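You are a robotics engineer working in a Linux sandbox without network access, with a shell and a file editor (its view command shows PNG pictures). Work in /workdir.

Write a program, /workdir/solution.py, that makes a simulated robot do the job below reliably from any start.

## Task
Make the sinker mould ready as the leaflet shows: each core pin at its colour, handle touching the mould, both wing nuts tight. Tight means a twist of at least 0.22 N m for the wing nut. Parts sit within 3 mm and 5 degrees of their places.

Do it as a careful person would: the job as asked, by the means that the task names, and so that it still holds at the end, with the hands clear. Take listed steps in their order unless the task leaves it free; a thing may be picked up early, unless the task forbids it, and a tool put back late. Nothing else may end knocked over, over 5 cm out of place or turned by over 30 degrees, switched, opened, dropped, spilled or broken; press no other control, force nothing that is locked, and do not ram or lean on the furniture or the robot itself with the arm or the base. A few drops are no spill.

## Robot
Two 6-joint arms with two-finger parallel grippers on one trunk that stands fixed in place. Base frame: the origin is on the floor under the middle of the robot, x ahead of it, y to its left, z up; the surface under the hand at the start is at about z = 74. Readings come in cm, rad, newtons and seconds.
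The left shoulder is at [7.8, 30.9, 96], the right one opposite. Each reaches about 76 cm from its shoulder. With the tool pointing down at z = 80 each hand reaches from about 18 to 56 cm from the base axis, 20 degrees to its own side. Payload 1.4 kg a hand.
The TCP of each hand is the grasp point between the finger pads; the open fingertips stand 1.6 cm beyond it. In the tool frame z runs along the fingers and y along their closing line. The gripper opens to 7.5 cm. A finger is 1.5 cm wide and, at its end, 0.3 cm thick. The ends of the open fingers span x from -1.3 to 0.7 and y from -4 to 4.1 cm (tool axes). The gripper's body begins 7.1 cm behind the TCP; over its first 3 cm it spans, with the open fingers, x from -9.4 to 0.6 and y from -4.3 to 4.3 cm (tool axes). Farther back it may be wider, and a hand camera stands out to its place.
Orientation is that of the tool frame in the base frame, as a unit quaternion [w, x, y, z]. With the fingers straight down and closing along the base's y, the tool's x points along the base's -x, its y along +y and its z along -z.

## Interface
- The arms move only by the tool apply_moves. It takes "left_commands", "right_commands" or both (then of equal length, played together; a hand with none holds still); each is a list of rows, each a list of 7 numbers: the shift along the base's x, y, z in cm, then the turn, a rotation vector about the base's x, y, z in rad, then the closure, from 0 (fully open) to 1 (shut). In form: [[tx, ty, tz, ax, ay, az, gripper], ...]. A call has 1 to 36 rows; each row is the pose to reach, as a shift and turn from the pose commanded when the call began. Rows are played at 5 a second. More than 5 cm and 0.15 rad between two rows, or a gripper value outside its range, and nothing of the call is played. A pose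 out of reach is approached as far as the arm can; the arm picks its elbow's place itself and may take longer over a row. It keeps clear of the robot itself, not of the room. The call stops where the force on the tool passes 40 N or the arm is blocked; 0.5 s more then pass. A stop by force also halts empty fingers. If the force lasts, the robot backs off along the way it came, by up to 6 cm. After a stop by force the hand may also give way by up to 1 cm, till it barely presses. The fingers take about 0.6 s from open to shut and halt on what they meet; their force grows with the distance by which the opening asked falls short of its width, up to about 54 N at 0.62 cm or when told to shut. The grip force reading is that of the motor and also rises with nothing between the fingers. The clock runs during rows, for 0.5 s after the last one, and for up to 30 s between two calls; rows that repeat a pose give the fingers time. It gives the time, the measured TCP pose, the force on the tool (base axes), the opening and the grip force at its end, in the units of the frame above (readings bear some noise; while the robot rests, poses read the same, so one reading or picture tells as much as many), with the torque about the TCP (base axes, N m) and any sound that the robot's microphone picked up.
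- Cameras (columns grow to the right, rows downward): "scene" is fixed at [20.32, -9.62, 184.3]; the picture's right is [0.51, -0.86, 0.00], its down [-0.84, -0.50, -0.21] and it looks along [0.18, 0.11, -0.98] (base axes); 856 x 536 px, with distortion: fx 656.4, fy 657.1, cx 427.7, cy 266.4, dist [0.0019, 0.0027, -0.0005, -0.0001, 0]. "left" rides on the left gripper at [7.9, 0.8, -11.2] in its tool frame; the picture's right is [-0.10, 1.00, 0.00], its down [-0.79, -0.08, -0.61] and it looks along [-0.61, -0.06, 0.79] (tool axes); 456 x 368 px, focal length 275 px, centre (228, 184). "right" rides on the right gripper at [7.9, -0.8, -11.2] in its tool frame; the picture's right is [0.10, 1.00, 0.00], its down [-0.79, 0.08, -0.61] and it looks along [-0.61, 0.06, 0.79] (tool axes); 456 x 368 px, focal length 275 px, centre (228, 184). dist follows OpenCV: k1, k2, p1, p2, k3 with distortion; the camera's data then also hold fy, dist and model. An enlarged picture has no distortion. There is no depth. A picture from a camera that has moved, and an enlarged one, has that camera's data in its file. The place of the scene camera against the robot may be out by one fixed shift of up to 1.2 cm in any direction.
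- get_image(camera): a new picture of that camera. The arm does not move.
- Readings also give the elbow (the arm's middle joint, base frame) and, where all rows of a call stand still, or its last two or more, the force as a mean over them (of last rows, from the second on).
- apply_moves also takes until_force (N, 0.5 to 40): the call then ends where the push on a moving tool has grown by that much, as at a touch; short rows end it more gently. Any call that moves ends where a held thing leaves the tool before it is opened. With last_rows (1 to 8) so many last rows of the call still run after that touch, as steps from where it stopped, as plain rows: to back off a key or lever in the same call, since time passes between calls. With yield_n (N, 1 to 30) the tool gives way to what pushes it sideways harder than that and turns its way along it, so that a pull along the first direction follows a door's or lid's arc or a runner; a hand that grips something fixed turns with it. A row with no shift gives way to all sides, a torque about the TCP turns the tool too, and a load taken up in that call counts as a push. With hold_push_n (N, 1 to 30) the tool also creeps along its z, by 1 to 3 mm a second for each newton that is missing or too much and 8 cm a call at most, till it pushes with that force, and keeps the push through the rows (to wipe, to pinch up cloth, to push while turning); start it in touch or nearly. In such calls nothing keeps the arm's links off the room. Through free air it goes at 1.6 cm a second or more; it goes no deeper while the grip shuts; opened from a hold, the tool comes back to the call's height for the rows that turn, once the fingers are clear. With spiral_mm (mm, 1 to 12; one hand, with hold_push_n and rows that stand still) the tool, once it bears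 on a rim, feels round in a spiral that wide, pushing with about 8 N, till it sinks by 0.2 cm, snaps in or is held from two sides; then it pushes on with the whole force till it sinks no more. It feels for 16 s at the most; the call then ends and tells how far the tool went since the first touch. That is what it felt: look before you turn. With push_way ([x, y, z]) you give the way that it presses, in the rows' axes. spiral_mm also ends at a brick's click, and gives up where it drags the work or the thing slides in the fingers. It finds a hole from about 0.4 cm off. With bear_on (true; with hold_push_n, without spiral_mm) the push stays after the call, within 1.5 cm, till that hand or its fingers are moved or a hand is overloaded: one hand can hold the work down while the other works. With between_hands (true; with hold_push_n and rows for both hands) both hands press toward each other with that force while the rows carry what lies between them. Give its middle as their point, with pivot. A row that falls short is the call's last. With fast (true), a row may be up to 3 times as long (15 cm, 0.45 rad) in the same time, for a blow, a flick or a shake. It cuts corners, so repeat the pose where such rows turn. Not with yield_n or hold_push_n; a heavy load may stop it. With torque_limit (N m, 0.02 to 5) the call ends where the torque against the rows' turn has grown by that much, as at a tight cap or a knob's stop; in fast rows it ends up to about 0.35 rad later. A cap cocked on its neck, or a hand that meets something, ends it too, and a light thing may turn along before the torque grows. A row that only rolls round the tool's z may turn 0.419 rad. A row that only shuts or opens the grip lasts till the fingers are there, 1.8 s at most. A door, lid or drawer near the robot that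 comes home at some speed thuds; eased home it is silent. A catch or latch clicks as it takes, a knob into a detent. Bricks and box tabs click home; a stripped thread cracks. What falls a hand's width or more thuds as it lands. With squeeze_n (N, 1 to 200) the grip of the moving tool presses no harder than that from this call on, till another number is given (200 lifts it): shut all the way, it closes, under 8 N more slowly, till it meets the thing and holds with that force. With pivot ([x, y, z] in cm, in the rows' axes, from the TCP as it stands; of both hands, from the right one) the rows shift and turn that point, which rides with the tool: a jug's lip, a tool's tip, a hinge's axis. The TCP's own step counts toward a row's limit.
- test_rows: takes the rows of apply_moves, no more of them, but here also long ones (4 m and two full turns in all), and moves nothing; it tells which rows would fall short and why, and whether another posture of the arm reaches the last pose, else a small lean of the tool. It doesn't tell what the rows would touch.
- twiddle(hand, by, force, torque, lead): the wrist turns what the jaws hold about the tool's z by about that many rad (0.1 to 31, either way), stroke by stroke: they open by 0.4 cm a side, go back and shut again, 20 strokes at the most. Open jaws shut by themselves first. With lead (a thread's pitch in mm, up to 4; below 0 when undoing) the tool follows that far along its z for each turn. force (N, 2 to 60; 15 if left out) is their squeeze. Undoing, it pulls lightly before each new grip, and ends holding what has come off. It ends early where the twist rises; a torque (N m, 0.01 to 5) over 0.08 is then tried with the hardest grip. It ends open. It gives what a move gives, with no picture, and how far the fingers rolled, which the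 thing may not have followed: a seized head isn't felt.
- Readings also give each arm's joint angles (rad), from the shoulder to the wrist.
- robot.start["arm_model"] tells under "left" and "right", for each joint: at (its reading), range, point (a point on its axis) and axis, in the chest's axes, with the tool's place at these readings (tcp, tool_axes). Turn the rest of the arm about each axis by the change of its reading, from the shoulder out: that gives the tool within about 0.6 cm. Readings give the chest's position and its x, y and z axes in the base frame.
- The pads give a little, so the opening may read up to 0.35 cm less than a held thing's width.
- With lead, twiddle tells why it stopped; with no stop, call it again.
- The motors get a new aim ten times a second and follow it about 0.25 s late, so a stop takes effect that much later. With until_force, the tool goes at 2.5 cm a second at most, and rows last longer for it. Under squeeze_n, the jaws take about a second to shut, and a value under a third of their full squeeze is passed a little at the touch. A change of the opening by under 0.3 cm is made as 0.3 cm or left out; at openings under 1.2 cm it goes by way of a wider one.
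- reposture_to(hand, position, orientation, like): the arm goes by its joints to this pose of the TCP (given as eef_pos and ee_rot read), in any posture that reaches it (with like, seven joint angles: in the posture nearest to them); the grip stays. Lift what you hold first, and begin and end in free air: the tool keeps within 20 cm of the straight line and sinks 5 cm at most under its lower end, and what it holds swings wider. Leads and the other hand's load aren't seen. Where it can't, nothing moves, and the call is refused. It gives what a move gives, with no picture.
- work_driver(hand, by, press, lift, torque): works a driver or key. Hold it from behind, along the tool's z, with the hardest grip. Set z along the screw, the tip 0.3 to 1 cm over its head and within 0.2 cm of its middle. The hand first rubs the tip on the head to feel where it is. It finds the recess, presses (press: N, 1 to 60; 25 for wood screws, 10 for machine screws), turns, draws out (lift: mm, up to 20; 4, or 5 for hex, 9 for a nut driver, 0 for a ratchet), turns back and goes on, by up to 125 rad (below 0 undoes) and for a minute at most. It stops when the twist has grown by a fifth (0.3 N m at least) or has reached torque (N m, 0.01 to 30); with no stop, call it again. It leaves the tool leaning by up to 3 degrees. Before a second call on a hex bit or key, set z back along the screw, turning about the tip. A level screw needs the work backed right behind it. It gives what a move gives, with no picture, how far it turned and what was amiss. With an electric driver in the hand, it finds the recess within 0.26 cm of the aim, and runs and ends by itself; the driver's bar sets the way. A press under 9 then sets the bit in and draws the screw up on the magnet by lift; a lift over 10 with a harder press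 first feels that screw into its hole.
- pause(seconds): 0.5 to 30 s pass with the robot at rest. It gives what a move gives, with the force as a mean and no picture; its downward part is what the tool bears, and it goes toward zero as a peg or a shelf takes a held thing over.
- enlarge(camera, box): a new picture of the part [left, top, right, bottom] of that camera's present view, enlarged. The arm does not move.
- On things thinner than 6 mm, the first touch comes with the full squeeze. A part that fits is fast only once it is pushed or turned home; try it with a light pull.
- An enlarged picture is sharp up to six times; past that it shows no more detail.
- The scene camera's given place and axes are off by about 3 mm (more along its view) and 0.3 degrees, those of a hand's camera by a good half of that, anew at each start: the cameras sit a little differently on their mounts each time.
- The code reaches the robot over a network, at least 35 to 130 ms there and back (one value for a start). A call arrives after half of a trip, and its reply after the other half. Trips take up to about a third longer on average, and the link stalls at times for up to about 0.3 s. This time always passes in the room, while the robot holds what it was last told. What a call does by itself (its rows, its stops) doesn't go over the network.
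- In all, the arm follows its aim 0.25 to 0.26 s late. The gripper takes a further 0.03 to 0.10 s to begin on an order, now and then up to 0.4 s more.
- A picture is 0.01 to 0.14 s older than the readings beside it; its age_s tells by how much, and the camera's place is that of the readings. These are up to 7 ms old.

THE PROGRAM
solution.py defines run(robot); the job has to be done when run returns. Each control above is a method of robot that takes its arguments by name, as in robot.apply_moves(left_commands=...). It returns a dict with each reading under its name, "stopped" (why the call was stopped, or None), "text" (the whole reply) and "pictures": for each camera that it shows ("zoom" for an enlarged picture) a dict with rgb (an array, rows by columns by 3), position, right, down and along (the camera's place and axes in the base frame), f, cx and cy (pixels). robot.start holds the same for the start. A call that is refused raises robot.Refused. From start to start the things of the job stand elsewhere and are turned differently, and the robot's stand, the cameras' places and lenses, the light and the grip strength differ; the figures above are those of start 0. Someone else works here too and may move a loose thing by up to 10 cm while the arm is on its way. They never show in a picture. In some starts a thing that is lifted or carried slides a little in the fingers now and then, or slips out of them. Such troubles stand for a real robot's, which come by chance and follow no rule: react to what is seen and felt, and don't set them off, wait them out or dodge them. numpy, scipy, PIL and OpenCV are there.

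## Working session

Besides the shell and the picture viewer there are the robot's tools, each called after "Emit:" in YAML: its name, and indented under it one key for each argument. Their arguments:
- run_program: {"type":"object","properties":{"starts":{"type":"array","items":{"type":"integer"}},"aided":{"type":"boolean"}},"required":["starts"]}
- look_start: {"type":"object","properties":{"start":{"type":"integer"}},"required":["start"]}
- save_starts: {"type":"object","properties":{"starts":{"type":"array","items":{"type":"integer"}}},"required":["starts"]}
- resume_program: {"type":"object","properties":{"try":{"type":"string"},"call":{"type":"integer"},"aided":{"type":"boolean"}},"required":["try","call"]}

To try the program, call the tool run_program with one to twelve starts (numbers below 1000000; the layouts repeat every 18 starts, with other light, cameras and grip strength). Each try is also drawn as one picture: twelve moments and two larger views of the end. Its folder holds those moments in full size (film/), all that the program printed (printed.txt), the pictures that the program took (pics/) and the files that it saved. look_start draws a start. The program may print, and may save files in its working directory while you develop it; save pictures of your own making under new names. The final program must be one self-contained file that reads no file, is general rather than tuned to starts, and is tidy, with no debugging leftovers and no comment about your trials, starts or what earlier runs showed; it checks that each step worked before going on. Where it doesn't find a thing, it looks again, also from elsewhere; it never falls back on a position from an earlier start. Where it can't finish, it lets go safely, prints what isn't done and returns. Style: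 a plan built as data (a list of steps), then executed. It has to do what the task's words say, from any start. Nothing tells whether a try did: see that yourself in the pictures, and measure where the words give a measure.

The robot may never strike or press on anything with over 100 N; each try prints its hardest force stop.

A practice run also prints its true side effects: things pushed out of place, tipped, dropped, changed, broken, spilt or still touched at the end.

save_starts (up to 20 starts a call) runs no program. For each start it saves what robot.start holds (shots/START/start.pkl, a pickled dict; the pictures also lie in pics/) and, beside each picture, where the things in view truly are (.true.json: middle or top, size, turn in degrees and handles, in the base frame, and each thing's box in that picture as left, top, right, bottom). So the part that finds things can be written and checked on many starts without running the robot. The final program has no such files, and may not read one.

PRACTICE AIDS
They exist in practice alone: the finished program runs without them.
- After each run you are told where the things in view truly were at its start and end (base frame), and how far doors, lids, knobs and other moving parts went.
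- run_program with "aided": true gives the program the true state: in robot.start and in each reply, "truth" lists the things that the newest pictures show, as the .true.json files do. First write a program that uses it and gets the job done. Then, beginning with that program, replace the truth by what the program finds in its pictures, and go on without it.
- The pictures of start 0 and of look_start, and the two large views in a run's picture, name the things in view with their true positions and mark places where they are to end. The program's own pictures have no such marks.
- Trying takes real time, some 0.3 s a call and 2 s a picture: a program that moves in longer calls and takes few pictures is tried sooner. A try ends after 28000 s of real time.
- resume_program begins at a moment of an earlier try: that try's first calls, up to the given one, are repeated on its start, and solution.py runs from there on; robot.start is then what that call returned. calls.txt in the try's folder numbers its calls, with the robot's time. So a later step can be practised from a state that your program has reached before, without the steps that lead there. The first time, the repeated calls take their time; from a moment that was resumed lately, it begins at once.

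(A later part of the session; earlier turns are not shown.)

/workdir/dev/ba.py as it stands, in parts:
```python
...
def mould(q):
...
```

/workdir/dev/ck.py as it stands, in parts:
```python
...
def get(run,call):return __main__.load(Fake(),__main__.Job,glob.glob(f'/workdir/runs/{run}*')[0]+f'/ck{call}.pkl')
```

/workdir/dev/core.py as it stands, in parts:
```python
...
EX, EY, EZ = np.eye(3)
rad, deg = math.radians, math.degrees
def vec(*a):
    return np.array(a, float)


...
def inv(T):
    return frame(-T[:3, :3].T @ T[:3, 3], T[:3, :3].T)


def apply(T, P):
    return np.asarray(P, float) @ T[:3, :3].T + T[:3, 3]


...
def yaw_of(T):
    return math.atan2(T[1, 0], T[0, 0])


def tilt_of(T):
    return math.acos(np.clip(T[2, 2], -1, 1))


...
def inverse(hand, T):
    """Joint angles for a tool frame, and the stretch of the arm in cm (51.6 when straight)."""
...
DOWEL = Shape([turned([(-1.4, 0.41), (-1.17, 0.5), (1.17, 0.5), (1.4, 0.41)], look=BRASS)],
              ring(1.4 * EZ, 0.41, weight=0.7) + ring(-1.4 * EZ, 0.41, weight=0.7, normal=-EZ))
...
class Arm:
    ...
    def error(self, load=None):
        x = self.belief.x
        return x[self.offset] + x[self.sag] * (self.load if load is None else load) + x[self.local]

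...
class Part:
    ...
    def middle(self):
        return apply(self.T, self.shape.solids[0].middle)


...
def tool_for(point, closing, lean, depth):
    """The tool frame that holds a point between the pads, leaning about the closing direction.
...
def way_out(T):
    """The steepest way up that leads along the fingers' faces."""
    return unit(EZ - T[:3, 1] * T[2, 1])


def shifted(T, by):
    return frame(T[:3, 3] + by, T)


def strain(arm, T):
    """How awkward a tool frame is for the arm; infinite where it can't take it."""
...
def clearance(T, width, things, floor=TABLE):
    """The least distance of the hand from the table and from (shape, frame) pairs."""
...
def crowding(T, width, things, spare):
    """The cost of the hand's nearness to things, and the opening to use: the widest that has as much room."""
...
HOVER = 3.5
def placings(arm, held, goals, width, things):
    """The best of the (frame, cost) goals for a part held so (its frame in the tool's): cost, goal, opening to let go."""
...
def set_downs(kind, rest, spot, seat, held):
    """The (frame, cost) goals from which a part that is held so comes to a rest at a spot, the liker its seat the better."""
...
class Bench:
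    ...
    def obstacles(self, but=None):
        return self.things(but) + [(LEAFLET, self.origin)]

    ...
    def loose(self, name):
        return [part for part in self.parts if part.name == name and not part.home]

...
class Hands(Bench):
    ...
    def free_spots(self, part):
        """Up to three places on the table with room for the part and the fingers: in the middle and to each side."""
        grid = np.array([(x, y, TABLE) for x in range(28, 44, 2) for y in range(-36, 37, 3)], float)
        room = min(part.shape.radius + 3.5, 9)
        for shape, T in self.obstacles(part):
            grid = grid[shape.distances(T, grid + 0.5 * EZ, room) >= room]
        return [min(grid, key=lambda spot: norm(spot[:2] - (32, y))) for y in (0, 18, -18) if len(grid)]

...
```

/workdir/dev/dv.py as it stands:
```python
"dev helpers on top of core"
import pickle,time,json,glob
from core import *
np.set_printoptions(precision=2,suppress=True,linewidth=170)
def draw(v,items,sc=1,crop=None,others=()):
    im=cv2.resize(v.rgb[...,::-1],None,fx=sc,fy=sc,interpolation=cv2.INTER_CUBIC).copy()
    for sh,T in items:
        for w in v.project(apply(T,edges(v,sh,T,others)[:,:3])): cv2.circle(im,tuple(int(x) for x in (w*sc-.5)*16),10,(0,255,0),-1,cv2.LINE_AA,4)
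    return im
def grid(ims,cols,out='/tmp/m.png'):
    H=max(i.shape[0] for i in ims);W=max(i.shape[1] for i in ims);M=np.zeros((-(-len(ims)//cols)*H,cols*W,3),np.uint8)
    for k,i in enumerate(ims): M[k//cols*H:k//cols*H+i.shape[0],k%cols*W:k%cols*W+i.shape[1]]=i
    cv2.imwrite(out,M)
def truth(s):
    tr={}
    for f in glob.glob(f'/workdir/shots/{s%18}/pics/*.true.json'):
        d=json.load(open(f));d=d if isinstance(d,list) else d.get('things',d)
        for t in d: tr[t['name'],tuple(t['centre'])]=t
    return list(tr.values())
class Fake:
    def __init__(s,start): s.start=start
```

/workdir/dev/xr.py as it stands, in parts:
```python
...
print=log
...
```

```bash
cd /workdir/dev; cat p00_head.py p10_geom.py p20_arm.py p40_shapes.py; cat xr.py ck.py S L; cat t6.py
```

```text
"""Makes the sinker mould ready as its leaflet shows: dowels, core pins, top, washers, wing nuts.

The hand cameras fit models of the things to their edges. The same fits correct the arms' joint readings, and
friction in the joints is met with short pulses. Lengths are in cm, angles in rad unless marked."""

import contextlib
import copy
import functools
import itertools
import math
from collections import Counter, namedtuple

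import cv2
import numpy as np
from scipy.spatial import ConvexHull
from scipy.spatial.transform import Rotation

import math

import cv2
import numpy as np

# ---------------------------------------------------------------- geometry

EX, EY, EZ = np.eye(3)
rad, deg = math.radians, math.degrees


def vec(*a):
    return np.array(a, float)


def norm(v):
    return float(np.linalg.norm(v))


def unit(v):
    v = np.asarray(v, float)
    return v / np.maximum(np.linalg.norm(v, axis=-1, keepdims=True), 1e-12)


def rot(v):
    """Rotation matrix of a rotation vector."""
    return cv2.Rodrigues(np.asarray(v, float))[0]


def rotvec(R):
    """Rotation vector of a rotation matrix."""
    w = vec(R[2, 1] - R[1, 2], R[0, 2] - R[2, 0], R[1, 0] - R[0, 1]) / 2
    s, c = norm(w), (np.trace(R[:3, :3]) - 1) / 2
    if c < -0.9:
        return cv2.Rodrigues(np.ascontiguousarray(R[:3, :3]))[0].ravel()
    return w * (math.atan2(s, c) / s if s > 1e-12 else 1.0)


def frame(p=(0, 0, 0), R=None):
    T = np.eye(4)
    T[:3, 3] = p
    if R is not None:
        T[:3, :3] = R[:3, :3]
    return T


def inv(T):
    return frame(-T[:3, :3].T @ T[:3, 3], T[:3, :3].T)


def apply(T, P):
    return np.asarray(P, float) @ T[:3, :3].T + T[:3, 3]


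def flat(x, y, z, yaw):
    return frame((x, y, z), rot(EZ * yaw))


def yaw_of(T):
    return math.atan2(T[1, 0], T[0, 0])


def tilt_of(T):
    return math.acos(np.clip(T[2, 2], -1, 1))


def wrap(a, period=2 * math.pi):
    return (a + period / 2) % period - period / 2


def nudge(T, d):
    """T shifted by d[:3] and turned by d[3:] about its own origin, both in the outer frame's axes."""
    return frame(T[:3, 3] + d[:3], rot(d[3:]) @ T[:3, :3])


def gap(A, B):
    """The nudge that takes B to A."""
    return np.r_[A[:3, 3] - B[:3, 3], rotvec(A[:3, :3] @ B[:3, :3].T)]


def turn_between(a, b):
    """Smallest rotation that takes direction a to direction b."""
    w = np.cross(a, b)
    return rot(unit(w) * math.atan2(norm(w), float(np.dot(a, b))))
# ---------------------------------------------------------------- arm kinematics

DOWN = np.diag([-1.0, 1.0, -1.0])
SIDE = {'left': 1, 'right': -1}
UPPER, FORE, WRIST, TOOL = 26.4, vec(24.5, 0, 6), 7.4, vec(4.4, 0, 16.63)


def shoulder(hand):
    return vec(6, 30 * SIDE[hand], 96)


def forward(hand, q):
    """Tool frame and the six joint axes (point, direction) for joint angles q."""
    p, R, axes = shoulder(hand), np.eye(3), []
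    links = ((vec(0, 0, 0), EZ), (vec(2, 0, 0), EY), (UPPER * EZ, EY), (FORE, EY), (-WRIST * EZ, EX), (vec(0, 0, 0), -EZ))
    for angle, (link, axis) in zip(q, links):
        p = p + R @ link
        axes.append((p, R @ axis))
        R = R @ rot(axis * angle)
    R = R @ DOWN
    return frame(p + R @ TOOL, R), axes


def inverse(hand, T):
    """Joint angles for a tool frame, and the stretch of the arm in cm (51.6 when straight)."""
    W = T[:3, 3] - T[:3, :3] @ TOOL - shoulder(hand)
    swing = math.atan2(W[1], W[0])
    Q = rot(-EZ * swing) @ T[:3, :3]
    pitch, side = math.atan2(Q[0, 2], -Q[2, 2]), math.asin(np.clip(Q[1, 2], -1, 1))
    r, h = math.hypot(W[0], W[1]) - 2 - WRIST * math.sin(pitch), W[2] + WRIST * math.cos(pitch)
    span, fore = math.hypot(r, h), norm(FORE)
    up = math.atan2(h, r) + math.acos(np.clip((UPPER ** 2 + span ** 2 - fore ** 2) / (2 * UPPER * span), -1, 1))
    rise = math.atan2(h - UPPER * math.sin(up), r - UPPER * math.cos(up)) - math.atan2(FORE[2], FORE[0])
    Q = (rot(-EY * pitch) @ rot(EX * side) @ DOWN).T @ Q
    q2 = math.pi / 2 - up
    return vec(swing, q2, -rise - q2, rise - pitch, side, math.atan2(Q[1, 0], Q[0, 0])), span


def jacobian(hand, q):
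    T, axes = forward(hand, q)
    return np.array([np.r_[np.cross(a, T[:3, 3] - p), a] for p, a in axes]).T


def gravity(hand, q, payload):
    """Rough torques of the arm's weight on the joints, in N m."""
    T, axes = forward(hand, q)
    p = [point for point, _ in axes]
    masses = (((p[1] + p[2]) / 2, 1.2, 1), ((p[2] + p[3]) / 2, 1.0, 2), ((p[3] + p[4]) / 2, 0.45, 3), (p[4], 0.35, 4),
              (apply(T, (-4.4, 0, -10)), 0.75, 5), (T[:3, 3], payload, 5))
    moments = [sum(m * (at - point) for at, m, link in masses if link >= j) for j, point in enumerate(p)]
    return np.array([0.0981 * (m[0] * a[1] - m[1] * a[0]) for m, (_, a) in zip(moments, axes)])


def posed(hand, x, y, z, heading=0.0, lean=0.0, roll=0.0):
    """A tool frame from a place (y counts to the hand's own side) and three angles in degrees."""
    s = SIDE[hand]
    return frame((x, s * y, z), rot(EZ * rad(s * heading)) @ rot(-EY * rad(lean)) @ rot(EZ * rad(s * roll)) @ DOWN)
# ---------------------------------------------------------------- the things (cm)
# Boards and mould: x along the length to the robot's right, y away from the robot, z up.

TABLE, BOARD, BLOCK = 74.0, 1.2, 3.0
GROOVES = (np.arange(6) - 2.5) * 3.0
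HOLES = {side: vec(-9.8 * s, 1.6, 0) for side, s in SIDE.items()}
STUDS = {side: vec(-11.4 * s, -0.6, 0) for side, s in SIDE.items()}
STUD_TOP, TOP_THICK, WASHER_THICK = 3.3, 1.4, 0.4
SHAFTS = {'red': 0.115, 'yellow': 0.16, 'blue': 0.21}
ORANGE = vec(0.7, -0.2, -0.7, 0, 0)


def label_place(i):
    return vec(GROOVES[i], -6.8, -2.18)


def make_mould():
    """The origin is the middle of the block's upper face."""
    solids = [box((-12.8, 12.8), (-2.8, 2.8), (-2.2, 0)), box((-14, 14), (-7.8, 3.4), (-BLOCK, -2.2)),
              box((-8.97, 8.97), (-5.19, -4.21), (-2.2, -0.83))]
    marks = line((-13.7, -7.75, -2.33), (13.7, -7.75, -2.33), [EZ], weight=0.3)
    marks += line((-12.7, -2.8, -2.18), (12.7, -2.8, -2.18), [-EY], weight=0.3)
    for y in (-5.19, -4.21):
        marks += line((-8.9, y, -0.83), (8.9, y, -0.83), [EZ], weight=0.3, step=0.45)
    for side, s in (('left', -1), ('right', 1)):
        solids.append(turned([(0, 0.4), (STUD_TOP - 0.2, 0.4), (STUD_TOP, 0.29)], STUDS[side], n=16))
        marks += line((12.8 * s, -2.8, 0), (12.8 * s, 2.8, 0), [EZ, s * EX], -s * EX, BRIGHT, step=0.2)
        marks += line((12.8 * s, -2.8, -0.1), (12.8 * s, -2.8, -2.1), [-EY, s * EX])
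        marks += line((14 * s, -7.4, -2.33), (14 * s, 2.9, -2.33), [EZ], weight=0.3)
        marks += ring(HOLES[side], 0.516, DARK, n=24) + ring(STUDS[side] + STUD_TOP * EZ, 0.29, weight=0.5, n=16)
        for a, b in zip([-12.8, *(GROOVES + 0.5)], [*(GROOVES - 0.5), 12.8]):
            marks += line((a, 2.8 * s, 0), (b, 2.8 * s, 0), [EZ, s * EY], -s * EY, BRIGHT, step=0.25)
        for i in range(6):
            at = label_place(i)
            marks += line(at + (1.28 * s, -0.5, 0), at + (1.28 * s, 0.5, 0), [EZ], -s * EX, COLOUR, step=0.2)
            marks += line(at + (-1, 0.745 * s, 0), at + (1, 0.745 * s, 0), [EZ], -s * EY, COLOUR, step=0.25)
    return Shape(solids, marks)


def make_top():
    """The origin is the middle of the lower face."""
    h, marks = TOP_THICK, line((-12.8, -2.8, 0), (12.8, -2.8, 0), [-EY], weight=0.5)
    for side, s in (('left', -1), ('right', 1)):
        marks += line((12.8 * s, -2.8, h), (12.8 * s, 2.8, h), [EZ, s * EX], step=0.2)
        marks += line((12.8 * s, -2.8, 0), (12.8 * s, 2.8, 0), [s * EX], weight=0.5)
        marks += line((-12.8, 2.8 * s, h), (12.8, 2.8 * s, h), [EZ, s * EY])
        marks += line((12.8 * s, -2.8, 0.1), (12.8 * s, -2.8, h - 0.1), [-EY, s * EX], step=0.2)
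        marks += ring(HOLES[side] + h * EZ, 0.537) + ring(STUDS[side] + h * EZ, 0.467)
        marks += line((9 * s, -2.8, 0.68), (9 * s, -2.8, 1.1), [-EY], -s * EX, ORANGE, step=0.1)
        marks += line((-8.8, -2.8, 0.89 + 0.31 * s), (8.8, -2.8, 0.89 + 0.31 * s), [-EY], -s * EZ, ORANGE)
    for x in GROOVES:
        marks += ring(vec(x, 0, h), 0.67, weight=0.5)
    return Shape([box((-12.8, 12.8), (-2.8, 2.8), (0, h))], marks)


def make_board(x, y, free):
    """A board whose edges show up to y = free."""
    marks = []
    for s in (-1, 1):
        marks += line((x * s, -y, 1.12), (x * s, free, 1.12), [EZ], -s * EX, BRIGHT, step=0.3)
        if s * y <= free:
            marks += line((-x, y * s, 1.12), (x, y * s, 1.12), [EZ], -s * EY, BRIGHT, step=0.4)
    return [box((-x, x), (-y, y), (0, BOARD))], marks


SLOTS = [frame(((i - 2.5) * 3.6, -2.9, 2.85), turn_between(EZ, EY)) for i in range(6)]
HOLDERS = [vec(x, 7.2, BOARD) for x in (-4, 4)]
WASHER_PEGS = [vec(x, -4.5, 2.1) for x in (-10, -5)]
TOP_REST = frame((0, 4.5, 2.2))


def make_pin_board():
    solids, marks = make_board(12, 9.5, 9.5)
    for y0, y1, z, slot in ((0.9, 1.5, 3.0, 0.3), (-5.72, -5.12, 2.5, 0.85)):
        for i in range(7):
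            a, b = max(-10.8, (i - 3.5) * 3.6 + slot), min(10.8, (i - 2.5) * 3.6 - slot)
            solids.append(box((a, b), (y0, y1), (BOARD, z)))
            marks += line((a, y0, z), (b, y0, z), [EZ], weight=0.5) + line((a, y1, z), (b, y1, z), [EZ], weight=0.5)
    for at in HOLDERS:
        solids.append(turned([(0, 1.1), (0.78, 1.1)], at, n=16))
        marks += ring(at + 0.78 * EZ, 1.09, weight=0.5) + ring(at + 0.78 * EZ, 0.555)
    return Shape(solids, marks)


def make_clamp_board():
    solids, marks = make_board(13.5, 8.5, 3)
    solids += [turned([(BOARD, 0.35), (top, 0.35)], vec(x, -4.5, 0), n=8) for x, top in ((-10, 2.4), (-5, 2.4), (2, 1.95), (9.5, 1.95))]
    solids += [box((x - 0.5, x + 0.5), (1.0, 8.0), (BOARD, 2.2)) for x in (-6, 6)]
    return Shape(solids, marks)


def make_pin(r):
    """The origin is the handle's shoulder, and z runs along the shaft."""
    return Shape([turned([(-3.1, 0.47), (-2.8, 0.72), (-0.2, 0.72), (0, 0.52)], look=COLOUR, n=24),
                  turned([(0, r), (6.0, r), (6.3, 0.7 * r)], look=GREY, n=12)])


def make_nut():
    """The origin is the middle of the lower face, and x runs along the wings."""
    wing = [(0.7, 0.25), (1.14, 0.25), (1.96, 1.04), (2.06, 1.27), (1.95, 1.72), (1.76, 1.9), (1.53, 1.88), (0.7, 1.1)]
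    hub = turned([(0, 0.8), (0.04, 0.83), (1.04, 0.83), (1.08, 0.8)], look=BRASS)
    wings = [Solid([(s * x, y, z) for x, z in wing for y in (-0.16, 0.16)], BRASS) for s in (-1, 1)]
    return Shape([hub] + wings, ring(1.08 * EZ, 0.43, n=24) + ring(0 * EZ, 0.46, n=24, normal=-EZ))


FINGER = np.array([(1.6, -0.62, 0.275), (-1.14, -2.65, 0.75), (-5.5, -4.7, 2.5), (-7.1, -5.6, 2.6)])  # z, back edge, thickness
FINGER_FRONT = 0.61


@functools.lru_cache(64)
def make_gripper(width):
    """Fingers and body in the tool frame."""
    solids = [box((-9.4, 0.6), (-6.5, 6.5), (-13, -6.4))]
    for s in (-1, 1):
        cuts = [[(x, s * (width / 2 + y), z) for x in (back, FINGER_FRONT) for y in (0, thick)] for z, back, thick in FINGER]
        solids += [Solid(cuts[0] + cuts[1], DARK), Solid(cuts[1] + cuts[2], DARK), Solid(cuts[2] + cuts[3])]
    return Shape(solids)


@functools.lru_cache(64)
def gripper_skin(width):
    """Points all over the hand, its camera and wrist, each with the extra room that it wants."""
    points = []
    for z in np.r_[np.arange(1.6, -1.2, -0.25), np.arange(-1.5, -7, -0.6)]:
        back, thick = (np.interp(-z, -FINGER[:, 0], FINGER[:, i]) for i in (1, 2))
        for x in np.linspace(back, FINGER_FRONT, int((FINGER_FRONT - back) / (0.25 if z > -1.2 else 0.6)) + 2):
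            points += [(x, s * (width / 2 + y), z, 0) for s in (-1, 1) for y in (0, thick)]
    for xs, ys, zs in (((-9.4, 0.6), (-5.5, 5.5), (-10, -7.1)), ((6.6, 9.2), (-2, 2), (-12.7, -9.9)), ((-9, 0), (-4, 4), (-26, -14))):
        points += [(x, y, z, 0.5) for x in np.linspace(*xs, 6) for y in np.linspace(*ys, 6) for z in zs]
    return np.array(points)


MOULD, TOP, PIN_BOARD, CLAMP_BOARD, NUT = make_mould(), make_top(), make_pin_board(), make_clamp_board(), make_nut()
CLOSED_MOULD = Shape(MOULD.solids + TOP.solids, np.vstack([MOULD.marks, TOP.marks]))
PINS = {colour: make_pin(r) for colour, r in SHAFTS.items()}
DOWEL = Shape([turned([(-1.4, 0.41), (-1.17, 0.5), (1.17, 0.5), (1.4, 0.41)], look=BRASS)],
              ring(1.4 * EZ, 0.41, weight=0.7) + ring(-1.4 * EZ, 0.41, weight=0.7, normal=-EZ))
WASHER = Shape([turned([(-0.2, 1.04), (-0.14, 1.1), (0.14, 1.1), (0.2, 1.04)])],
               [row for s in (-1, 1) for r, z, n in ((0.44, 0.2, 28), (1.07, 0.17, 64)) for row in ring(s * z * EZ, r, n=n, normal=s * EZ)])
exec(open('/workdir/dev/common.py').read())
print=log
def trace(cls,name,after=lambda s,r,*a:'',before=None):
    f=getattr(cls,name)
    def g(s,*a,**k):
        if before:log('>',name,before(s,*a))
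        t=time.process_time()
        try:r=f(s,*a,**k)
        except Trouble as e:log('X',name,repr(e));raise
        log('<',name,after(s,r,*a),'cpu %.0f'%(time.process_time()-t) if time.process_time()-t>3 else '');return r
    setattr(cls,name,g)
def key(p):return p.name.split()[0]
def held(s,arm):return f"{where(s,arm)} {[t for t in tru(key(s.holding)) if norm(vec(*t[0])-s.placed(arm)[:3,3])<3.5]}" if s.holding else ''
def pose(p):return p and f'{p.name} {p.middle().round(1)} tilt {deg(tilt_of(p.T)):.0f} yaw {deg(yaw_of(p.T)):.0f}'
trace(Job,'plan_route',lambda s,r,*a:f'{pose(r[0])} {mv(r[1].move)} goal lean {deg(tilt_of(r[1].move.goal@inv(r[0].T)@r[1].move.pick@FLIP)):.0f} stop {None if r[1].stop is None else r[1].stop[:3,3]}')
trace(Job,'pick',lambda s,r,p,m:f'w {m.arm.width} held {s.held[:3,3]} vs plan {gap(s.held,inv(m.pick)@STATE["pT"])}',lambda s,p,m:STATE.update(pT=p.T) or '')
trace(Job,'align',lambda s,r,arm,*a:held(s,arm))
trace(Job,'touched',lambda s,r,arm,pt,sunk:f'sunk {sunk:.2f} '+held(s,arm))
trace(Job,'engage',lambda s,r,arm,*a:held(s,arm))
trace(Job,'sink',lambda s,r,arm,*a:held(s,arm))
trace(Job,'set_down',lambda s,r,*a:[pose(p) for p in s.parts if not p.home and p.middle()[0]<45 and p.middle()[2]<75.6 and abs(p.middle()[1])<28])
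trace(Job,'press',lambda s,r,*a:tru('top'))
trace(Job,'miss',lambda s,r,arm,p:f'{p.name} {None if r is None else "GONE" if r is GONE else str(r[:3])+str(np.degrees(r[3:]).round(1))} {[t for t in tru(key(p)) if norm(vec(*t[0])-p.local[:3,3])<2.2]}')
trace(Job,'take_hold',lambda s,r,w,n,e:f'{w.arm.hand} {deg(r):.0f} deg lean {deg(tilt_of(w.arm.tool()@FLIP)):.0f} w {w.arm.width} z {n.local[2,3]:.2f} yaw {deg(yaw_of(n.local))%180:.0f} {[t for t in tru("nut") if t[0][0]*n.local[0,3]>0]}')
trace(Job,'turn_nut',lambda s,r,a,*x:f'{r} T {a.torque} {tru("nut") if r else ""}')
trace(Job,'take_stock',lambda s,r:f'{r}\n   '+'\n   '.join(pose(p) for p in s.parts if 'pin' not in p.name))
trace(Job,'drag',lambda s,r,arm,side,way,play:f'{arm.hand} {side} {way} play {play:.1f} lean {deg(tilt_of(arm.tool()@FLIP)):.0f} -> {s.mould.T[:2,3]} {deg(yaw_of(s.mould.T)):.0f} F {arm.force}')
trace(Job,'check_fixtures',lambda s,r,*a:f'{s.mould.T[:2,3]} {deg(yaw_of(s.mould.T)):.1f} {STATE["mould"]["centre"]} {STATE["mould"]["yaw"]}')
for n in('lane','comes_up','recover','put_aside','mend','locate','move_aside','refind'):
    if hasattr(Job,n):trace(Job,n,lambda s,r,*a:r)
_unc=Job.clear_mould
def uncover(s,step):
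    if not s.holding and step is next(x for x in s.plan if x.title not in s.done):save(s,'before '+step.title)
    return _unc(s,step)
Job.clear_mould=uncover
_run,_Job,_stock=run,Job,Job.take_stock
def take_stock(s):
    if not getattr(s,'colours',None):s.colours=_stock(s)
    return s.colours
Job.take_stock=take_stock
def run(robot):
    global Job
    hook(robot)
    if robot.start['time_s']>0:
        B=load(robot,_Job,'/workdir/runs/'+open('/workdir/dev/resume.txt').read().strip())
        class M(type):
            def __call__(c,r):return B
        Job=M('Job',(_Job,),{})
    try:_run(robot)
    except Exception:builtins.print(traceback.format_exc()[-300:]);log(traceback.format_exc())
    finish();LOG.flush()
    L=open('log.txt').read().split('\n');builtins.print('\n'.join([l[:150] for l in L if '] X ' in l][:0]+[l[:150] for l in L[-2:]]))
"ck.get(run,call) -> Job from a checkpoint, with the current core.py"
import glob,pickle,os,tempfile,__main__
os.chdir(tempfile.mkdtemp())
exec(open('/workdir/dev/core.py').read(),__main__.__dict__);exec(open('/workdir/dev/common.py').read(),__main__.__dict__)
class Fake:
    start=None
    class Refused(Exception):pass
def get(run,call):return __main__.load(Fake(),__main__.Job,glob.glob(f'/workdir/runs/{run}*')[0]+f'/ck{call}.pkl')
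#!/usr/bin/env python
"S run: one line a step, with the troubles"
import sys,glob,re
for d in sorted(glob.glob(f'/workdir/runs/{sys.argv[1]}*')):
    out=[];last=None;cnt={}
    def flush():
        if cnt:out.append('('+','.join(f'{k}{v}' for k,v in cnt.items())+')');cnt.clear()
    for l in open(d+'/log.txt'):
        m=re.match(r'\[(\d+) (\d+)s\] (.*)',l)
        if not m:
            if 'Error' in l:out.append('\n  '+l.strip())
            continue
        n,t,x=m.groups()
        x=re.sub(r'stops so far: \d+, the hardest at \d+ N( / )?','',x)
        if re.match(r'  ! \w+ *$',x):continue
        if 'out of reach' in x:cnt['oor']=cnt.get('oor',0)+1;continue
        if x.startswith('CHECKPOINT'):
            flush();w=x.split()[2:];out.append(f"{n}:{w[-1] if 'groove' in x else w[0][0]+w[1][0]+('T' if 'tight' in x else '')}")
        elif x.startswith('< '):
            k=x.split()[1]
            if k in('touched','set_down','press','mend','take_hold','drag','check_fixtures','put_aside'):cnt[k[:5]]=cnt.get(k[:5],0)+1
        elif x.startswith('recognise'):cnt['rec']=cnt.get('rec',0)+1
        elif x.startswith('SURPRISE'):cnt['SURP']=cnt.get('SURP',0)+1
        elif x.startswith('  !'):
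            if 'torque' in x:cnt['tq']=cnt.get('tq',0)+1
            else:flush();out.append(f'\n  {n} {x[4:110]}\n  ')
        elif not x.startswith(('  ','>','X ')):flush();out.append(f'\n  {n} {x[:140]}\n  ')
    flush();print('==',d.split('/')[-1],f'{n} calls {t}s\n  '+re.sub(r'\n\s*\n','\n',' '.join(out)).rstrip()[:2200])
#!/bin/bash
# L run-number [from-call] [to-call] [filter]: condensed log
f=$(ls -d /workdir/runs/$1 /workdir/runs/$1* 2>/dev/null | head -1)/log.txt
awk -v a=${2:-0} -v b=${3:-99999} '{if(match($0,/^\[[0-9]+/))n=substr($0,2,RLENGTH-1)+0; if(n>=a&&n<=b)print}' $f | grep -v -E "stops so far: [0-9]+, the hardest at [0-9]+ N *$" | grep -v -E "${4:-  (fix|sight)|> pick}" | cut -c1-${W:-190} | head -${N:-70}
from dv import *
import sys
def setup(s):
    B=Job(Fake(pickle.load(open('../shots/0/start.pkl','rb'))));tr=truth(s);g=lambda n:[t for t in tr if t['name']==n]
    miss=[]
    for f,n,off in((B.mould,'sinker mould',2.1),(B.pin_board,'pin board',0),(B.clamp_board,'clamp board',0)):
        t=(g(n) or [dict(centre={13:(59,19),16:(47,25),17:(51,27),15:(56,30)}[s],yaw=-90)])[0];f.forget(flat(*t['centre'][:2],f.z,rad(t['yaw']))@frame((0,off,0)));f.found=True
    for sl,c in zip(SLOTS,['yellow','red','blue','blue','yellow','red']):B.add_part(c+' pin',B.pin_board.T@sl,np.eye(6))
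    B.add_part('top',B.clamp_board.T@TOP_REST,np.eye(6))
    for at in WASHER_PEGS:B.add_part('washer',B.clamp_board.T@frame(at),np.eye(6))
    for t in g('brass dowel'):B.add_part('dowel',frame(t['centre'],rot(EZ*rad(t['yaw']))@rot(EX*rad(t['tilt']))),np.eye(6))
    for t in g('wing nut'):
        R=rot(EZ*rad(t['yaw']))@rot(EX*rad(t['tilt']));T=frame(vec(*t['centre'])-R[:,2]*.95,R);lo=apply(T,NUT.points)[:,2].min()
        B.add_part('nut',shifted(T,max(0,74-lo)*EZ),np.eye(6))
    return B
if __name__=='__main__':
  for s in map(int,sys.argv[1:]):
    B=setup(s);B.origin=B.mould.T;out=[];t0=time.time();way=B.lane(B.mould.T[0,3]-HANDY);out.append(f'({B.mould.T[0,3]:.0f},{B.mould.T[1,3]:.0f}) way {way:.0f}')
    def draw():
        way=B.lane(B.mould.T[0,3]-HANDY)
        if way>2.5:
            for p in B.parts:
                if not p.home:p.put(B.pin_board,p.T,p.spread)
            for side in SIDE:
                try:a,T=B.stance(apply(B.mould.T,STUDS[side]+2.7*EZ),.7,-5*B.mould.T[:3,1],3.4);out.append(f'p{a.hand[0]}{strain(a,T):.0f}({deg(tilt_of(T@FLIP)):.0f})')
                except Trouble:out.append('pFAIL')
            B.mould.forget(shifted(B.mould.T,-way*B.mould.T[:3,1]));out.append(f'drew {way:.0f}')
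    draw()
    steps=[('dowel',frame(HOLES[k]+.6*EZ),-.8) for k in SIDE]+[(c+' pin',frame((x,-2.8,0),turn_between(EZ,EY)),0) for x,c in zip(GROOVES,'blue red yellow red blue yellow'.split())]+[('top',frame(.2*EZ),-.2)]+[('washer',frame(STUDS[k]+2.6*EZ),-1) for k in SIDE]+[('nut',frame(STUDS[k]+2.5*EZ),0) for k in SIDE]
    for i,(n,seat,dz) in enumerate(steps):
        if i==2:draw()
        M=B.mould.T
        seats=[(M@shifted(seat,r*EZ)@S,r) for r in([0,.5,1,1.6,2.2] if n=='top' else [0]) for S in(SPINS if n=='nut' else KINDS[n].alike)];o=n.split()[-1][0].upper()+':'
        if not B.loose(n):out.append(o+'?');continue
        try:
            for k in range(4):
                p,r=B.plan_route(n,seats);m=r.move;T=m.goal@inv(p.T)@m.pick
                o+=f"{m.arm.hand[0]}{m.cost:.0f}({deg(tilt_of(m.pick@FLIP)):.0f},{deg(tilt_of(T@FLIP)):.0f})"+('t' if m.width>4 and n=='nut' else '')+(f'h{m.goal[2,3]-77:.1f}' if n=='top' else '')
                if r.stop is None:break
                p.put(p.anchor,r.stop,p.spread);o+='>'
        except Trouble as e:o+='FAIL';p=B.loose(n)[0]
        p.put(B.mould,shifted(M@seat,dz*EZ),p.spread);p.home=True;out.append(o*(n[-3:]!='pin' or 'FAIL' in o or '>' in o))
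    for side in SIDE:out.append('w%d'%max(Wrench(a,apply(M,STUDS[side]+1.8*EZ),B.obstacles()[:1]).worth() for a in B.arms.values()))
    B.mould.forget(shifted(B.origin,-6.5*B.origin[:3,1]))
    for side in SIDE:
        try:a,T=B.stance(apply(B.mould.T,(STUDS[side][0],-4.6,-1)),.3,6.5*B.mould.T[:3,1],0);out.append(f's{a.hand[0]}{strain(a,T):.0f}({deg(tilt_of(T@FLIP)):.0f})')
        except Trouble:out.append('sFAIL')
    print(s,' '.join(filter(None,out)),f'{time.time()-t0:.0f}s',flush=True)
```

View /workdir/start0/pics/000_scene.png

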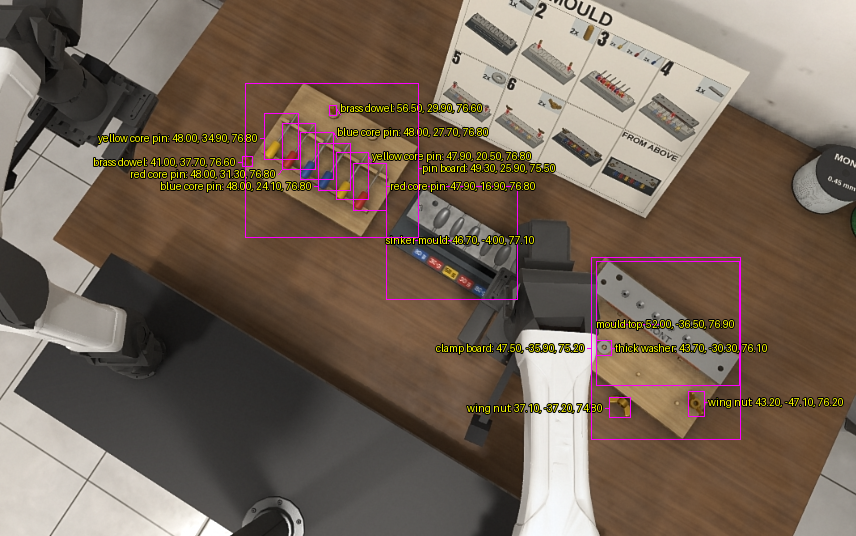

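```bash
cd /workdir/dev; W=220 N=30 ./L 030_start12 1401 1450; cat tr.py t24.py pc.py common.py; ls /workdir/runs/030_start12* | head -30
```

```text
[1401 1003s] < miss nut [0. 0. 0.][0. 0. 0.] [([11.33, -0.5, 2.8], 0, 165)] 
[1401 1003s] CHECKPOINT before mould back in its place
[1414 1016s] SURPRISE slice(48, 51, None) [0.6  0.6  0.05]
[1414 1016s] < drag right right [ 5.86 -0.08  0.  ] play 0.5 lean 5 -> [46.87 -0.53] -92 F [2.1 2.9 2.6] 
[1419 1020s] < check_fixtures [46.61 -0.67] -93.0 [45.2, -0.5, 77.1] -93.0 
[1433 1034s] SURPRISE slice(48, 51, None) [0.6  0.6  0.05]
[1433 1034s] < drag right right [ 5.89 -0.08  0.  ] play 0.6 lean 5 -> [46.92 -0.48] -91 F [-0.6  1.3  2.1] 
[1438 1038s] < check_fixtures [46.65 -0.67] -93.0 [45.3, -0.5, 77.1] -93.0 
"tr.py run from to name: readings and truth by call"
import pickle,sys,glob
R=pickle.load(open(glob.glob(f'/workdir/runs/{sys.argv[1]}*')[0]+'/rec.pkl','rb'));last=None
for i in range(int(sys.argv[2]),int(sys.argv[3])+1):
    n,k,r=R[i-1]
    if n!='apply_moves':continue
    h='right' if 'right_commands' in k else 'left';t=[(t['centre'],t['yaw'],t['tilt']) for t in r.get('truth') or [] if sys.argv[4] in t['name']]
    print(i,h[0],len(k[h+'_commands']),r[h+'_eef_pos'],r[h+'_gripper_width'],r[h+'_gripper_force'],r[h+'_force'],t if t!=last else '');last=t
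from dv import *
import sys,glob
R=pickle.load(open(glob.glob(f'/workdir/runs/{sys.argv[1]}')[0]+'/rec.pkl','rb'))
for i in range(int(sys.argv[2]),int(sys.argv[3])+1):
    n,k,r=R[i-1]
    if n not in('apply_moves','reposture_to'):continue
    h='right' if 'right_commands' in k or k.get('hand')=='right' else 'left';j=np.degrees(r[h+'_joint angles']);rows=k.get(h+'_commands',[[0]*6])
    print(i,n[:5],h[0],len(rows),np.round(rows[-1][:6],2),r[h+'_eef_pos'],(j[[0,1,3,4,5,6]]-[0,0,90,90,90,0]).round(0),r['stopped'] and r['stopped'][:40])
"pc.py run cols call... : montage of the pictures taken at (or just before) these calls"
import glob,cv2,sys,os
from dv import grid
d=glob.glob(f'/workdir/runs/{sys.argv[1]}*')[0];calls=open(d+'/calls.txt').read().split('\n')
P=sorted((f for f in glob.glob(d+'/pics/*.png') if '/000_' not in f),key=lambda f:int(os.path.basename(f).split('_')[0]))
idx=[i+1 for i,l in enumerate(calls) if 'get_image' in l or 'enlarge' in l][-len(P):];ims=[]
for c in sys.argv[3:]:
    if c[0]=='o':im=cv2.imread(sorted(f for f in glob.glob(d+'/ov/*.jpg') if int(os.path.basename(f)[:4])<=int(c[1:]))[-1])[:,-456:].copy()
    else:
        k=max(i for i,x in enumerate(idx) if x<=int(c));im=cv2.imread(P[k]);cv2.putText(im,str(idx[k]),(3,15),0,.5,(0,255,255),1)
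    ims.append(im)
grid(ims,int(sys.argv[2]))
import pickle,time,traceback
np.set_printoptions(precision=2,suppress=True,linewidth=170)
exec(open('/workdir/dev/dbg.py').read())
def stock(B,right=True):
    for a in B.arms.values(): a.resync();B.park(a)
    for h,F in(('right',(B.mould,B.clamp_board)),('left',(B.pin_board,))):
        a=B.arms[h];P=B.survey(a,SURVEY)
        for f in F:
            ok=B.locate(f,a,P);log(f.name,ok,f.T[:2,3],round(deg(yaw_of(f.T)),1));B.calibrate(a,f)
        if h=='right': B.labels=B.read_labels();B.stock_clamps()
        else: B.calibrate(a,B.mould);B.stock_pins()
    B.hunt('dowel',2,B.pin_board.T[:3,3]);B.hunt('nut',2,B.clamp_board.T[:3,3])
    for p in B.parts:log(p.name,p.middle().round(1),round(deg(tilt_of(p.T))),round(deg(yaw_of(p.T))))
class Pk(pickle.Pickler):
    def persistent_id(s,o):
        if o is STATE.get('robot'):return 'robot'
        return CONST.get(id(o))
def consts():
    c={'MOULD':MOULD,'PB':PIN_BOARD,'CB':CLAMP_BOARD}
    for k,v in KINDS.items():c['k'+k]=v;c['s'+k]=v.shape
    return c
CONST={id(v):k for k,v in consts().items()}
def save(B,tag=''):
    STATE['robot']=B.robot;V=[(a,a.__dict__.pop('wide',0),a.__dict__.pop('views',0),a.__dict__.pop('reply')) for a in B.arms.values()]
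    Pk(open(f"ck{STATE['calls']}.pkl",'wb')).dump((B.__dict__|{'arms':{h:a.__dict__ for h,a in B.arms.items()}},B.active and B.active.hand) if 0 else plain(B));log('CHECKPOINT',tag)
    for a,w,v,r in V:a.wide,a.views,a.reply=w,v,r
def plain(B):
    fx=list(B.fixtures)
    return dict(x=B.belief.x,P=B.belief.P,arms={h:{k:v for k,v in a.__dict__.items() if k not in('robot','belief')} for h,a in B.arms.items()},
      parts=[dict(p.__dict__,anchor=fx.index(p.anchor)) for p in B.parts],active=B.active and B.active.hand,holding=B.holding and B.parts.index(B.holding),
      rest={k:v for k,v in B.__dict__.items() if k not in('robot','belief','arms','mould','pin_board','clamp_board','fixtures','parts','active','holding','done','plan')},calls=STATE['calls'],done={t:B.parts.index(p) if p in B.parts else -1 for t,p in getattr(B,'done',{}).items()})
def load(robot,cls,f):
    class U(pickle.Unpickler):
        def persistent_load(s,k):return consts()[k]
    d=U(open(f,'rb')).load();st=robot.start;robot.start=pickle.load(open('/workdir/shots/0/start.pkl','rb'));B=cls(robot);robot.start=st
    B.belief.x,B.belief.P=d['x'],d['P'];STATE['calls']=d['calls']
    for h,a in B.arms.items():a.__dict__.update(d['arms'][h])
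    for f in B.fixtures:f.found=True
    for q in d['parts']:
        p=Part.__new__(Part);p.__dict__.update(q);p.anchor=B.fixtures[q['anchor']];B.parts.append(p)
    B.active=B.arms.get(d['active']);B.holding=None if d['holding'] is None else B.parts[d['holding']];B.__dict__.update(d['rest']);B.done={t:B.parts[i] if i>=0 else B.mould for t,i in d.get('done',{}).items()}
    B.mould.closed=any(p.name=='top' for p in B.done.values())
    return B
def tru(name,B=None,near=None):
    "true centre in the true mould frame"
    if not STATE['truth0']:return ''
    tr=STATE['truth'];m=([t for t in tr if t['name']=='sinker mould'] or [STATE['mould']])[0];M=flat(*m['centre'][:2],77,rad(m['yaw']))@frame((0,2.1,0))
    return [(apply(inv(M),t['centre']).round(2).tolist(),t['tilt'],round(t['yaw']-m['yaw'])) for t in tr if name in t['name'] and norm(apply(inv(M),t['centre']))<16]
def mv(m): return m and f'{m.arm.hand} cost {m.cost:.1f} lean {deg(tilt_of(m.pick@FLIP)):.0f} w {m.width:.1f} open {m.opening:.1f} rel {m.release:.1f} goal lean {deg(tilt_of(m.goal@inv(inv(m.pick)@m.part)@FLIP)) if 0 else 0}'
def where(B,a): 
    T=inv(B.mould.T)@a.tool()@B.held;return f'{T[:3,3]} z-axis {T[:3,2]} F {a.force}'
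calls.txt
ck1004.pkl
ck118.pkl
ck1202.pkl
ck1401.pkl
ck1556.pkl
ck1720.pkl
ck1875.pkl
ck197.pkl
ck2040.pkl
ck2194.pkl
ck2359.pkl
ck253.pkl
ck294.pkl
ck360.pkl
ck411.pkl
ck456.pkl
ck509.pkl
ck568.pkl
ck646.pkl
ck757.pkl
ck810.pkl
ck851.pkl
ck903.pkl
ck925.pkl
film
film.png
log.txt
ov
pics
```

```bash
cd /workdir/dev; ./r tr.py 030_start12 1402 1416 "sinker"; ./r t24.py "030_start12*" 1402 1416; ./r pc.py 030_start12 3 1403 1417
```

```text
1402 r 17 [42.0, -11.31, 82.12] 0.0 43.8 [1.9, 1.1, -0.8] [([45.2, -0.5, 77.1], -93.0, 0)]
1404 r 10 [42.05, -11.4, 77.25] 0.0 43.9 [-1.2, -0.2, 1.1] 
1405 r 4 [42.99, -11.25, 77.82] 0.0 43.9 [-8.8, -3.9, 1.6] 
1406 r 4 [43.03, -11.32, 77.85] 0.0 43.7 [-11.3, -3.9, 5.0] 
1407 r 4 [43.11, -11.36, 77.8] 0.0 43.0 [-11.4, -2.0, 7.3] 
1408 r 4 [43.19, -11.42, 77.78] 0.0 44.0 [-8.7, 0.3, 9.7] 
1409 r 4 [43.25, -11.42, 77.73] 0.0 44.0 [-9.0, 2.5, 14.5] 
1410 r 4 [43.29, -11.44, 77.69] 0.0 43.3 [-15.4, 0.3, 16.4] 
1411 r 4 [43.34, -11.47, 77.65] 0.0 43.4 [-10.5, 3.5, 19.2] 
1412 r 4 [43.39, -11.5, 77.62] 0.0 42.7 [-14.8, 3.5, 20.5] 
1413 r 4 [43.46, -11.52, 77.61] 0.0 43.1 [-16.9, 1.9, 22.9] 
1414 r 2 [43.03, -11.29, 77.91] 0.0 43.6 [2.1, 2.9, 2.6] 
1415 r 6 [41.91, -11.33, 77.47] 0.0 43.8 [3.9, 1.6, -0.2] 
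1416 r 10 [41.87, -11.42, 82.2] 0.0 43.4 [4.0, 2.5, -0.3] 
1402 apply r 17 [-4.05 -0.25 -4.11 -0.06  0.02  1.41] [42.0, -11.31, 82.12] [ 30.  39.  -1. -42.  -6. -44.] None
1404 apply r 10 [ 0.02 -0.16 -5.03 -0.    0.   -0.  ] [42.05, -11.4, 77.25] [ 29.  43.   2. -51.  -6. -45.] None
1405 apply r 4 [ 1.2  -0.14  0.02 -0.   -0.   -0.01] [42.99, -11.25, 77.82] [ 29.  44.   0. -50.  -6. -45.] None
1406 apply r 4 [ 1.17 -0.05 -0.54 -0.01  0.01  0.  ] [43.03, -11.32, 77.85] [ 29.  47.  -5. -44.  -6. -45.] None
1407 apply r 4 [ 1.21 -0.04 -0.51  0.02 -0.04 -0.  ] [43.11, -11.36, 77.8] [ 28.  47.  -5. -44.  -6. -46.] None
1408 apply r 4 [ 1.2  -0.05 -0.4   0.01 -0.05 -0.  ] [43.19, -11.42, 77.78] [ 28.  47.  -5. -44.  -6. -46.] None
1409 apply r 4 [ 1.14 -0.07 -0.34  0.   -0.04 -0.  ] [43.25, -11.42, 77.73] [ 28.  47.  -5. -45.  -6. -46.] None
1410 apply r 4 [ 1.13 -0.09 -0.25  0.   -0.04 -0.  ] [43.29, -11.44, 77.69] [ 28.  47.  -5. -45.  -6. -46.] None
1411 apply r 4 [ 1.12 -0.1  -0.17  0.   -0.04 -0.  ] [43.34, -11.47, 77.65] [ 28.  47.  -5. -45.  -6. -46.] None
1412 apply r 4 [ 1.11 -0.11 -0.1   0.   -0.04 -0.  ] [43.39, -11.5, 77.62] [ 28.  47.  -5. -45.  -6. -46.] None
1413 apply r 4 [ 1.1  -0.12 -0.04  0.   -0.04 -0.  ] [43.46, -11.52, 77.61] [ 28.  47.  -5. -45.  -6. -46.] None
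1414 apply r 2 [-8.98  0.65  2.66 -0.03  0.33  0.02] [43.03, -11.29, 77.91] [ 28.  47.  -5. -44.  -7. -46.] None
1415 apply r 6 [-1.37  0.17  0.26  0.    0.01  0.  ] [41.91, -11.33, 77.47] [ 29.  46.  -2. -45.  -7. -45.] None
1416 apply r 10 [-0.16 -0.15  4.6  -0.01  0.01 -0.  ] [41.87, -11.42, 82.2] [ 29.  41.  -6. -37.  -7. -45.] None
```

```bash
cd /workdir/dev; cat t25.py; cat > t26.py <<'E'
import ck
B=ck.get('030_start17',171);L=B.arms['left']
print(np.degrees(L.error()))
for p in B.parts:
    if 'pin' not in p.name:print(p.name,p.middle().round(1),round(deg(tilt_of(p.T))),p.home)
print(B.pin_board.T[:2,3],deg(yaw_of(B.pin_board.T)),B.mould.T[:2,3])
for lean in (0,14,19,24,30,36,42,46,50,55,60,65,70):
    out=[]
    for lim in(-55,-62):
      r=max((r for r in np.arange(35,80,.1) if inverse('left',tool_for(vec(6+r,30,77.2),EY,rad(lean),.7))[0][2]>rad(lim)),default=0);out.append(round(r,1))
    T=tool_for(vec(6+r,30,77.2),EY,rad(lean),.7)
    print(lean,out,np.degrees(inverse('left',T)[0]).round(),round(clearance(T,2,[]),2))
E
./r t26.py; W=200 N=14 ./L 030_start17 160 200
```

```text
import ck
B=ck.get('029_start17',942)
import pickle
s=pickle.load(open('/workdir/shots/0/start.pkl','rb'));print(np.degrees(s['arm_model']['left']['range']).round(1).tolist())
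for p in B.loose('nut'):
    print(p.middle(),p.T[:3,3],deg(tilt_of(p.T)),deg(yaw_of(p.T)),'in board',apply(inv(B.clamp_board.T),p.T[:3,3]),'in mould',apply(inv(B.mould.T),p.T[:3,3]),B.free_spots(p))
    things=B.obstacles(p)
    for pinch in p.kind.pinches:
        closing=p.T[:3,:3]@pinch.closing;o=[]
        if abs(closing[2])>.65:continue
        for lean in np.radians([-35,-12,0,16,30]):
            T=tool_for(apply(p.T,pinch.point),closing,lean,pinch.depths[-1])
            o.append('%.1f/%.1f/%.2f/%.2f'%(min(strain(a,T) for a in B.arms.values()),clearance(T,pinch.width+.2,[(NUT,p.T)],0),clearance(T,pinch.width+1.1,things),clearance(T,pinch.width+1.1,[])))
        if pinch.cost in(0,1.5,.4):print(pinch.width,closing,o)
[ 0.55 -0.18  0.61  0.54 -1.95  3.31]
top [ 53.1 -27.4  76.9] 0 False
washer [ 45.  -16.7  76.1] 0 False
washer [ 44.6 -21.7  76.1] 0 False
dowel [67.2 31.  75.4] 0 False
nut [ 38.1 -39.7  74.9] 89 False
nut [ 38.7 -26.9  74.5] 2 False
dowel [49.  15.7 76.8] 0 True
[51.05 38.05] -83.26255336977704 [47.1   5.98]
0 [np.float64(47.9), np.float64(48.4)] [  0.  76. -61. -15.   0.   0.] 2.5
14 [np.float64(54.0), np.float64(54.5)] [  0.  75. -61. -28.   0.   0.] 2.5
19 [np.float64(56.2), np.float64(56.7)] [  0.  75. -61. -34.   0.   0.] 2.5
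24 [np.float64(58.5), np.float64(58.9)] [  0.  76. -60. -39.   0.   0.] 2.5
30 [np.float64(61.1), np.float64(61.6)] [  0.  77. -62. -45.   0.   0.] 2.5
36 [np.float64(63.6), np.float64(64.1)] [  0.  78. -61. -53.   0.   0.] 2.5
42 [np.float64(66.1), np.float64(66.6)] [  0.  80. -62. -60.   0.   0.] 2.5
46 [np.float64(67.6), np.float64(68.1)] [  0.  81. -61. -65.   0.   0.] 2.5
50 [np.float64(69.0), np.float64(69.5)] [  0.  82. -61. -71.   0.   0.] 2.5
55 [np.float64(70.7), np.float64(71.2)] [  0.  84. -62. -77.   0.   0.] 1.56
60 [np.float64(72.1), np.float64(72.6)] [  0.  85. -61. -84.   0.   0.] 0.31
65 [np.float64(73.4), np.float64(73.9)] [  0.  88. -62. -91.   0.   0.] -0.93
70 [np.float64(74.4), np.float64(74.9)] [  0.  90. -62. -98.   0.   0.] -2.14
[160 148s] < align [-9.72  1.73  1.69] z-axis [0.01 0.01 1.  ] F [-0.4 -0.4 -0.3] [([-9.73, 1.56, 1.7], 0, 173)] 
[165 153s] < engage [-9.82  1.59  0.71] z-axis [0.01 0.02 1.  ] F [-2.3  1.   2.5] [([-9.83, 1.46, 0.7], 1, 173)] 
[171 156s] < miss dowel [ 0.01  0.   -0.01][-0.4 -0.3 -0.1] [([-9.83, 1.46, -0.2], 0, 172)] 
[171 156s] CHECKPOINT before right dowel in its hole
[171 162s] X plan_route Trouble('neither arm can bring the dowel to its place')
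[171 162s] right dowel in its hole: neither arm can bring the dowel to its place
[175 164s] < recover None 
[175 164s] CHECKPOINT before right dowel in its hole
[175 171s] X plan_route Trouble('neither arm can bring the dowel to its place')
[175 171s] right dowel in its hole: neither arm can bring the dowel to its place
[179 173s] < recover None 
[186 178s] < check_fixtures [47.11  5.95] -91.6 [45.5, 6.1, 77.1] -92.0 
[186 178s] CHECKPOINT before right dowel in its hole
[186 185s] X plan_route Trouble('neither arm can bring the dowel to its place')
```

```bash
cd /workdir/dev; cat > t26.py <<'E'
import ck
B=ck.get('030_start17',171);L=B.arms['left'];arms=list(B.arms.values())
p=B.loose('dowel')[0];things=B.obstacles(p);print(B.free_spots(p),p.T[:3,2])
for lean in (30,36,42,46,50):
  for pinch in p.kind.pinches:
    closing=p.T[:3,:3]@pinch.closing
    if apply(p.T,pinch.point)[2]<75.5 or closing[1]<.9:continue
    T=tool_for(apply(p.T,pinch.point),closing,rad(lean),.7);held=inv(T)@p.T
    print(lean,closing,'strain %.1f %.1f'%(strain(L,T),strain(L,shifted(T,HOVER*way_out(T)))),'self %.2f'%clearance(T,1.2,[(DOWEL,p.T)],0),'crowd',crowding(T,1,things,(2.4,1.7,1.1)),
       [round(placings(L,held,set_downs(p.kind,p.kind.rests[0],s,B.mould.T,held),1,things)[0],1) for s in B.free_spots(p)])
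E
./r t26.py
```

```text
[array([32.,  0., 74.]), array([32., 18., 74.]), array([ 32., -18.,  74.])] [ 0. -0.  1.]
30 [-0.14  0.99  0.  ] strain inf inf self 0.10 crowd (inf, 2.1) [np.float64(0.7), np.float64(0.7), np.float64(0.7)]
30 [-0.39  0.92  0.  ] strain inf inf self 0.10 crowd (inf, 2.1) [np.float64(0.7), np.float64(0.7), np.float64(0.7)]
30 [0.37 0.93 0.  ] strain inf inf self 0.10 crowd (inf, 2.1) [np.float64(0.7), np.float64(0.7), np.float64(0.7)]
30 [0.12 0.99 0.  ] strain inf inf self 0.10 crowd (inf, 2.1) [np.float64(0.7), np.float64(0.7), np.float64(0.7)]
36 [-0.14  0.99  0.  ] strain 1.5 1.6 self 0.10 crowd (inf, 2.1) [np.float64(1.1), np.float64(1.1), np.float64(1.1)]
36 [-0.39  0.92  0.  ] strain 2.0 2.3 self 0.10 crowd (inf, 2.1) [np.float64(1.1), np.float64(1.1), np.float64(1.1)]
36 [0.37 0.93 0.  ] strain 2.0 2.3 self 0.10 crowd (inf, 2.1) [np.float64(1.1), np.float64(1.1), np.float64(1.1)]
36 [0.12 0.99 0.  ] strain 1.5 1.6 self 0.10 crowd (inf, 2.1) [np.float64(1.1), np.float64(1.1), np.float64(1.1)]
42 [-0.14  0.99  0.  ] strain 1.5 1.5 self 0.10 crowd (inf, 2.1) [np.float64(1.5), np.float64(1.5), np.float64(1.5)]
42 [-0.39  0.92  0.  ] strain 1.6 1.6 self 0.10 crowd (inf, 2.1) [np.float64(1.5), np.float64(1.5), np.float64(1.5)]
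42 [0.37 0.93 0.  ] strain 1.6 1.6 self 0.10 crowd (inf, 2.1) [np.float64(1.5), np.float64(1.5), np.float64(1.5)]
42 [0.12 0.99 0.  ] strain 1.4 1.4 self 0.10 crowd (inf, 2.1) [np.float64(1.5), np.float64(1.5), np.float64(1.5)]
46 [-0.14  0.99  0.  ] strain 1.8 1.8 self 0.10 crowd (inf, 2.1) [np.float64(2.2), np.float64(2.2), np.float64(2.2)]
46 [-0.39  0.92  0.  ] strain 1.9 1.9 self 0.10 crowd (inf, 2.1) [np.float64(2.2), np.float64(2.2), np.float64(2.2)]
46 [0.37 0.93 0.  ] strain 1.8 1.8 self 0.10 crowd (inf, 2.1) [np.float64(2.2), np.float64(2.2), np.float64(2.2)]
46 [0.12 0.99 0.  ] strain 1.7 1.7 self 0.10 crowd (inf, 2.1) [np.float64(2.2), np.float64(2.2), np.float64(2.2)]
50 [-0.14  0.99  0.  ] strain 2.1 2.1 self 0.10 crowd (inf, 2.1) [np.float64(3.8), np.float64(3.8), np.float64(3.8)]
50 [-0.39  0.92  0.  ] strain 2.2 2.2 self 0.10 crowd (inf, 2.1) [np.float64(3.8), np.float64(3.8), np.float64(3.8)]
50 [0.37 0.93 0.  ] strain 2.2 2.2 self 0.10 crowd (inf, 2.1) [np.float64(3.8), np.float64(3.8), np.float64(3.8)]
50 [0.12 0.99 0.  ] strain 2.1 2.1 self 0.10 crowd (inf, 2.1) [np.float64(3.8), np.float64(3.8), np.float64(3.8)]
```

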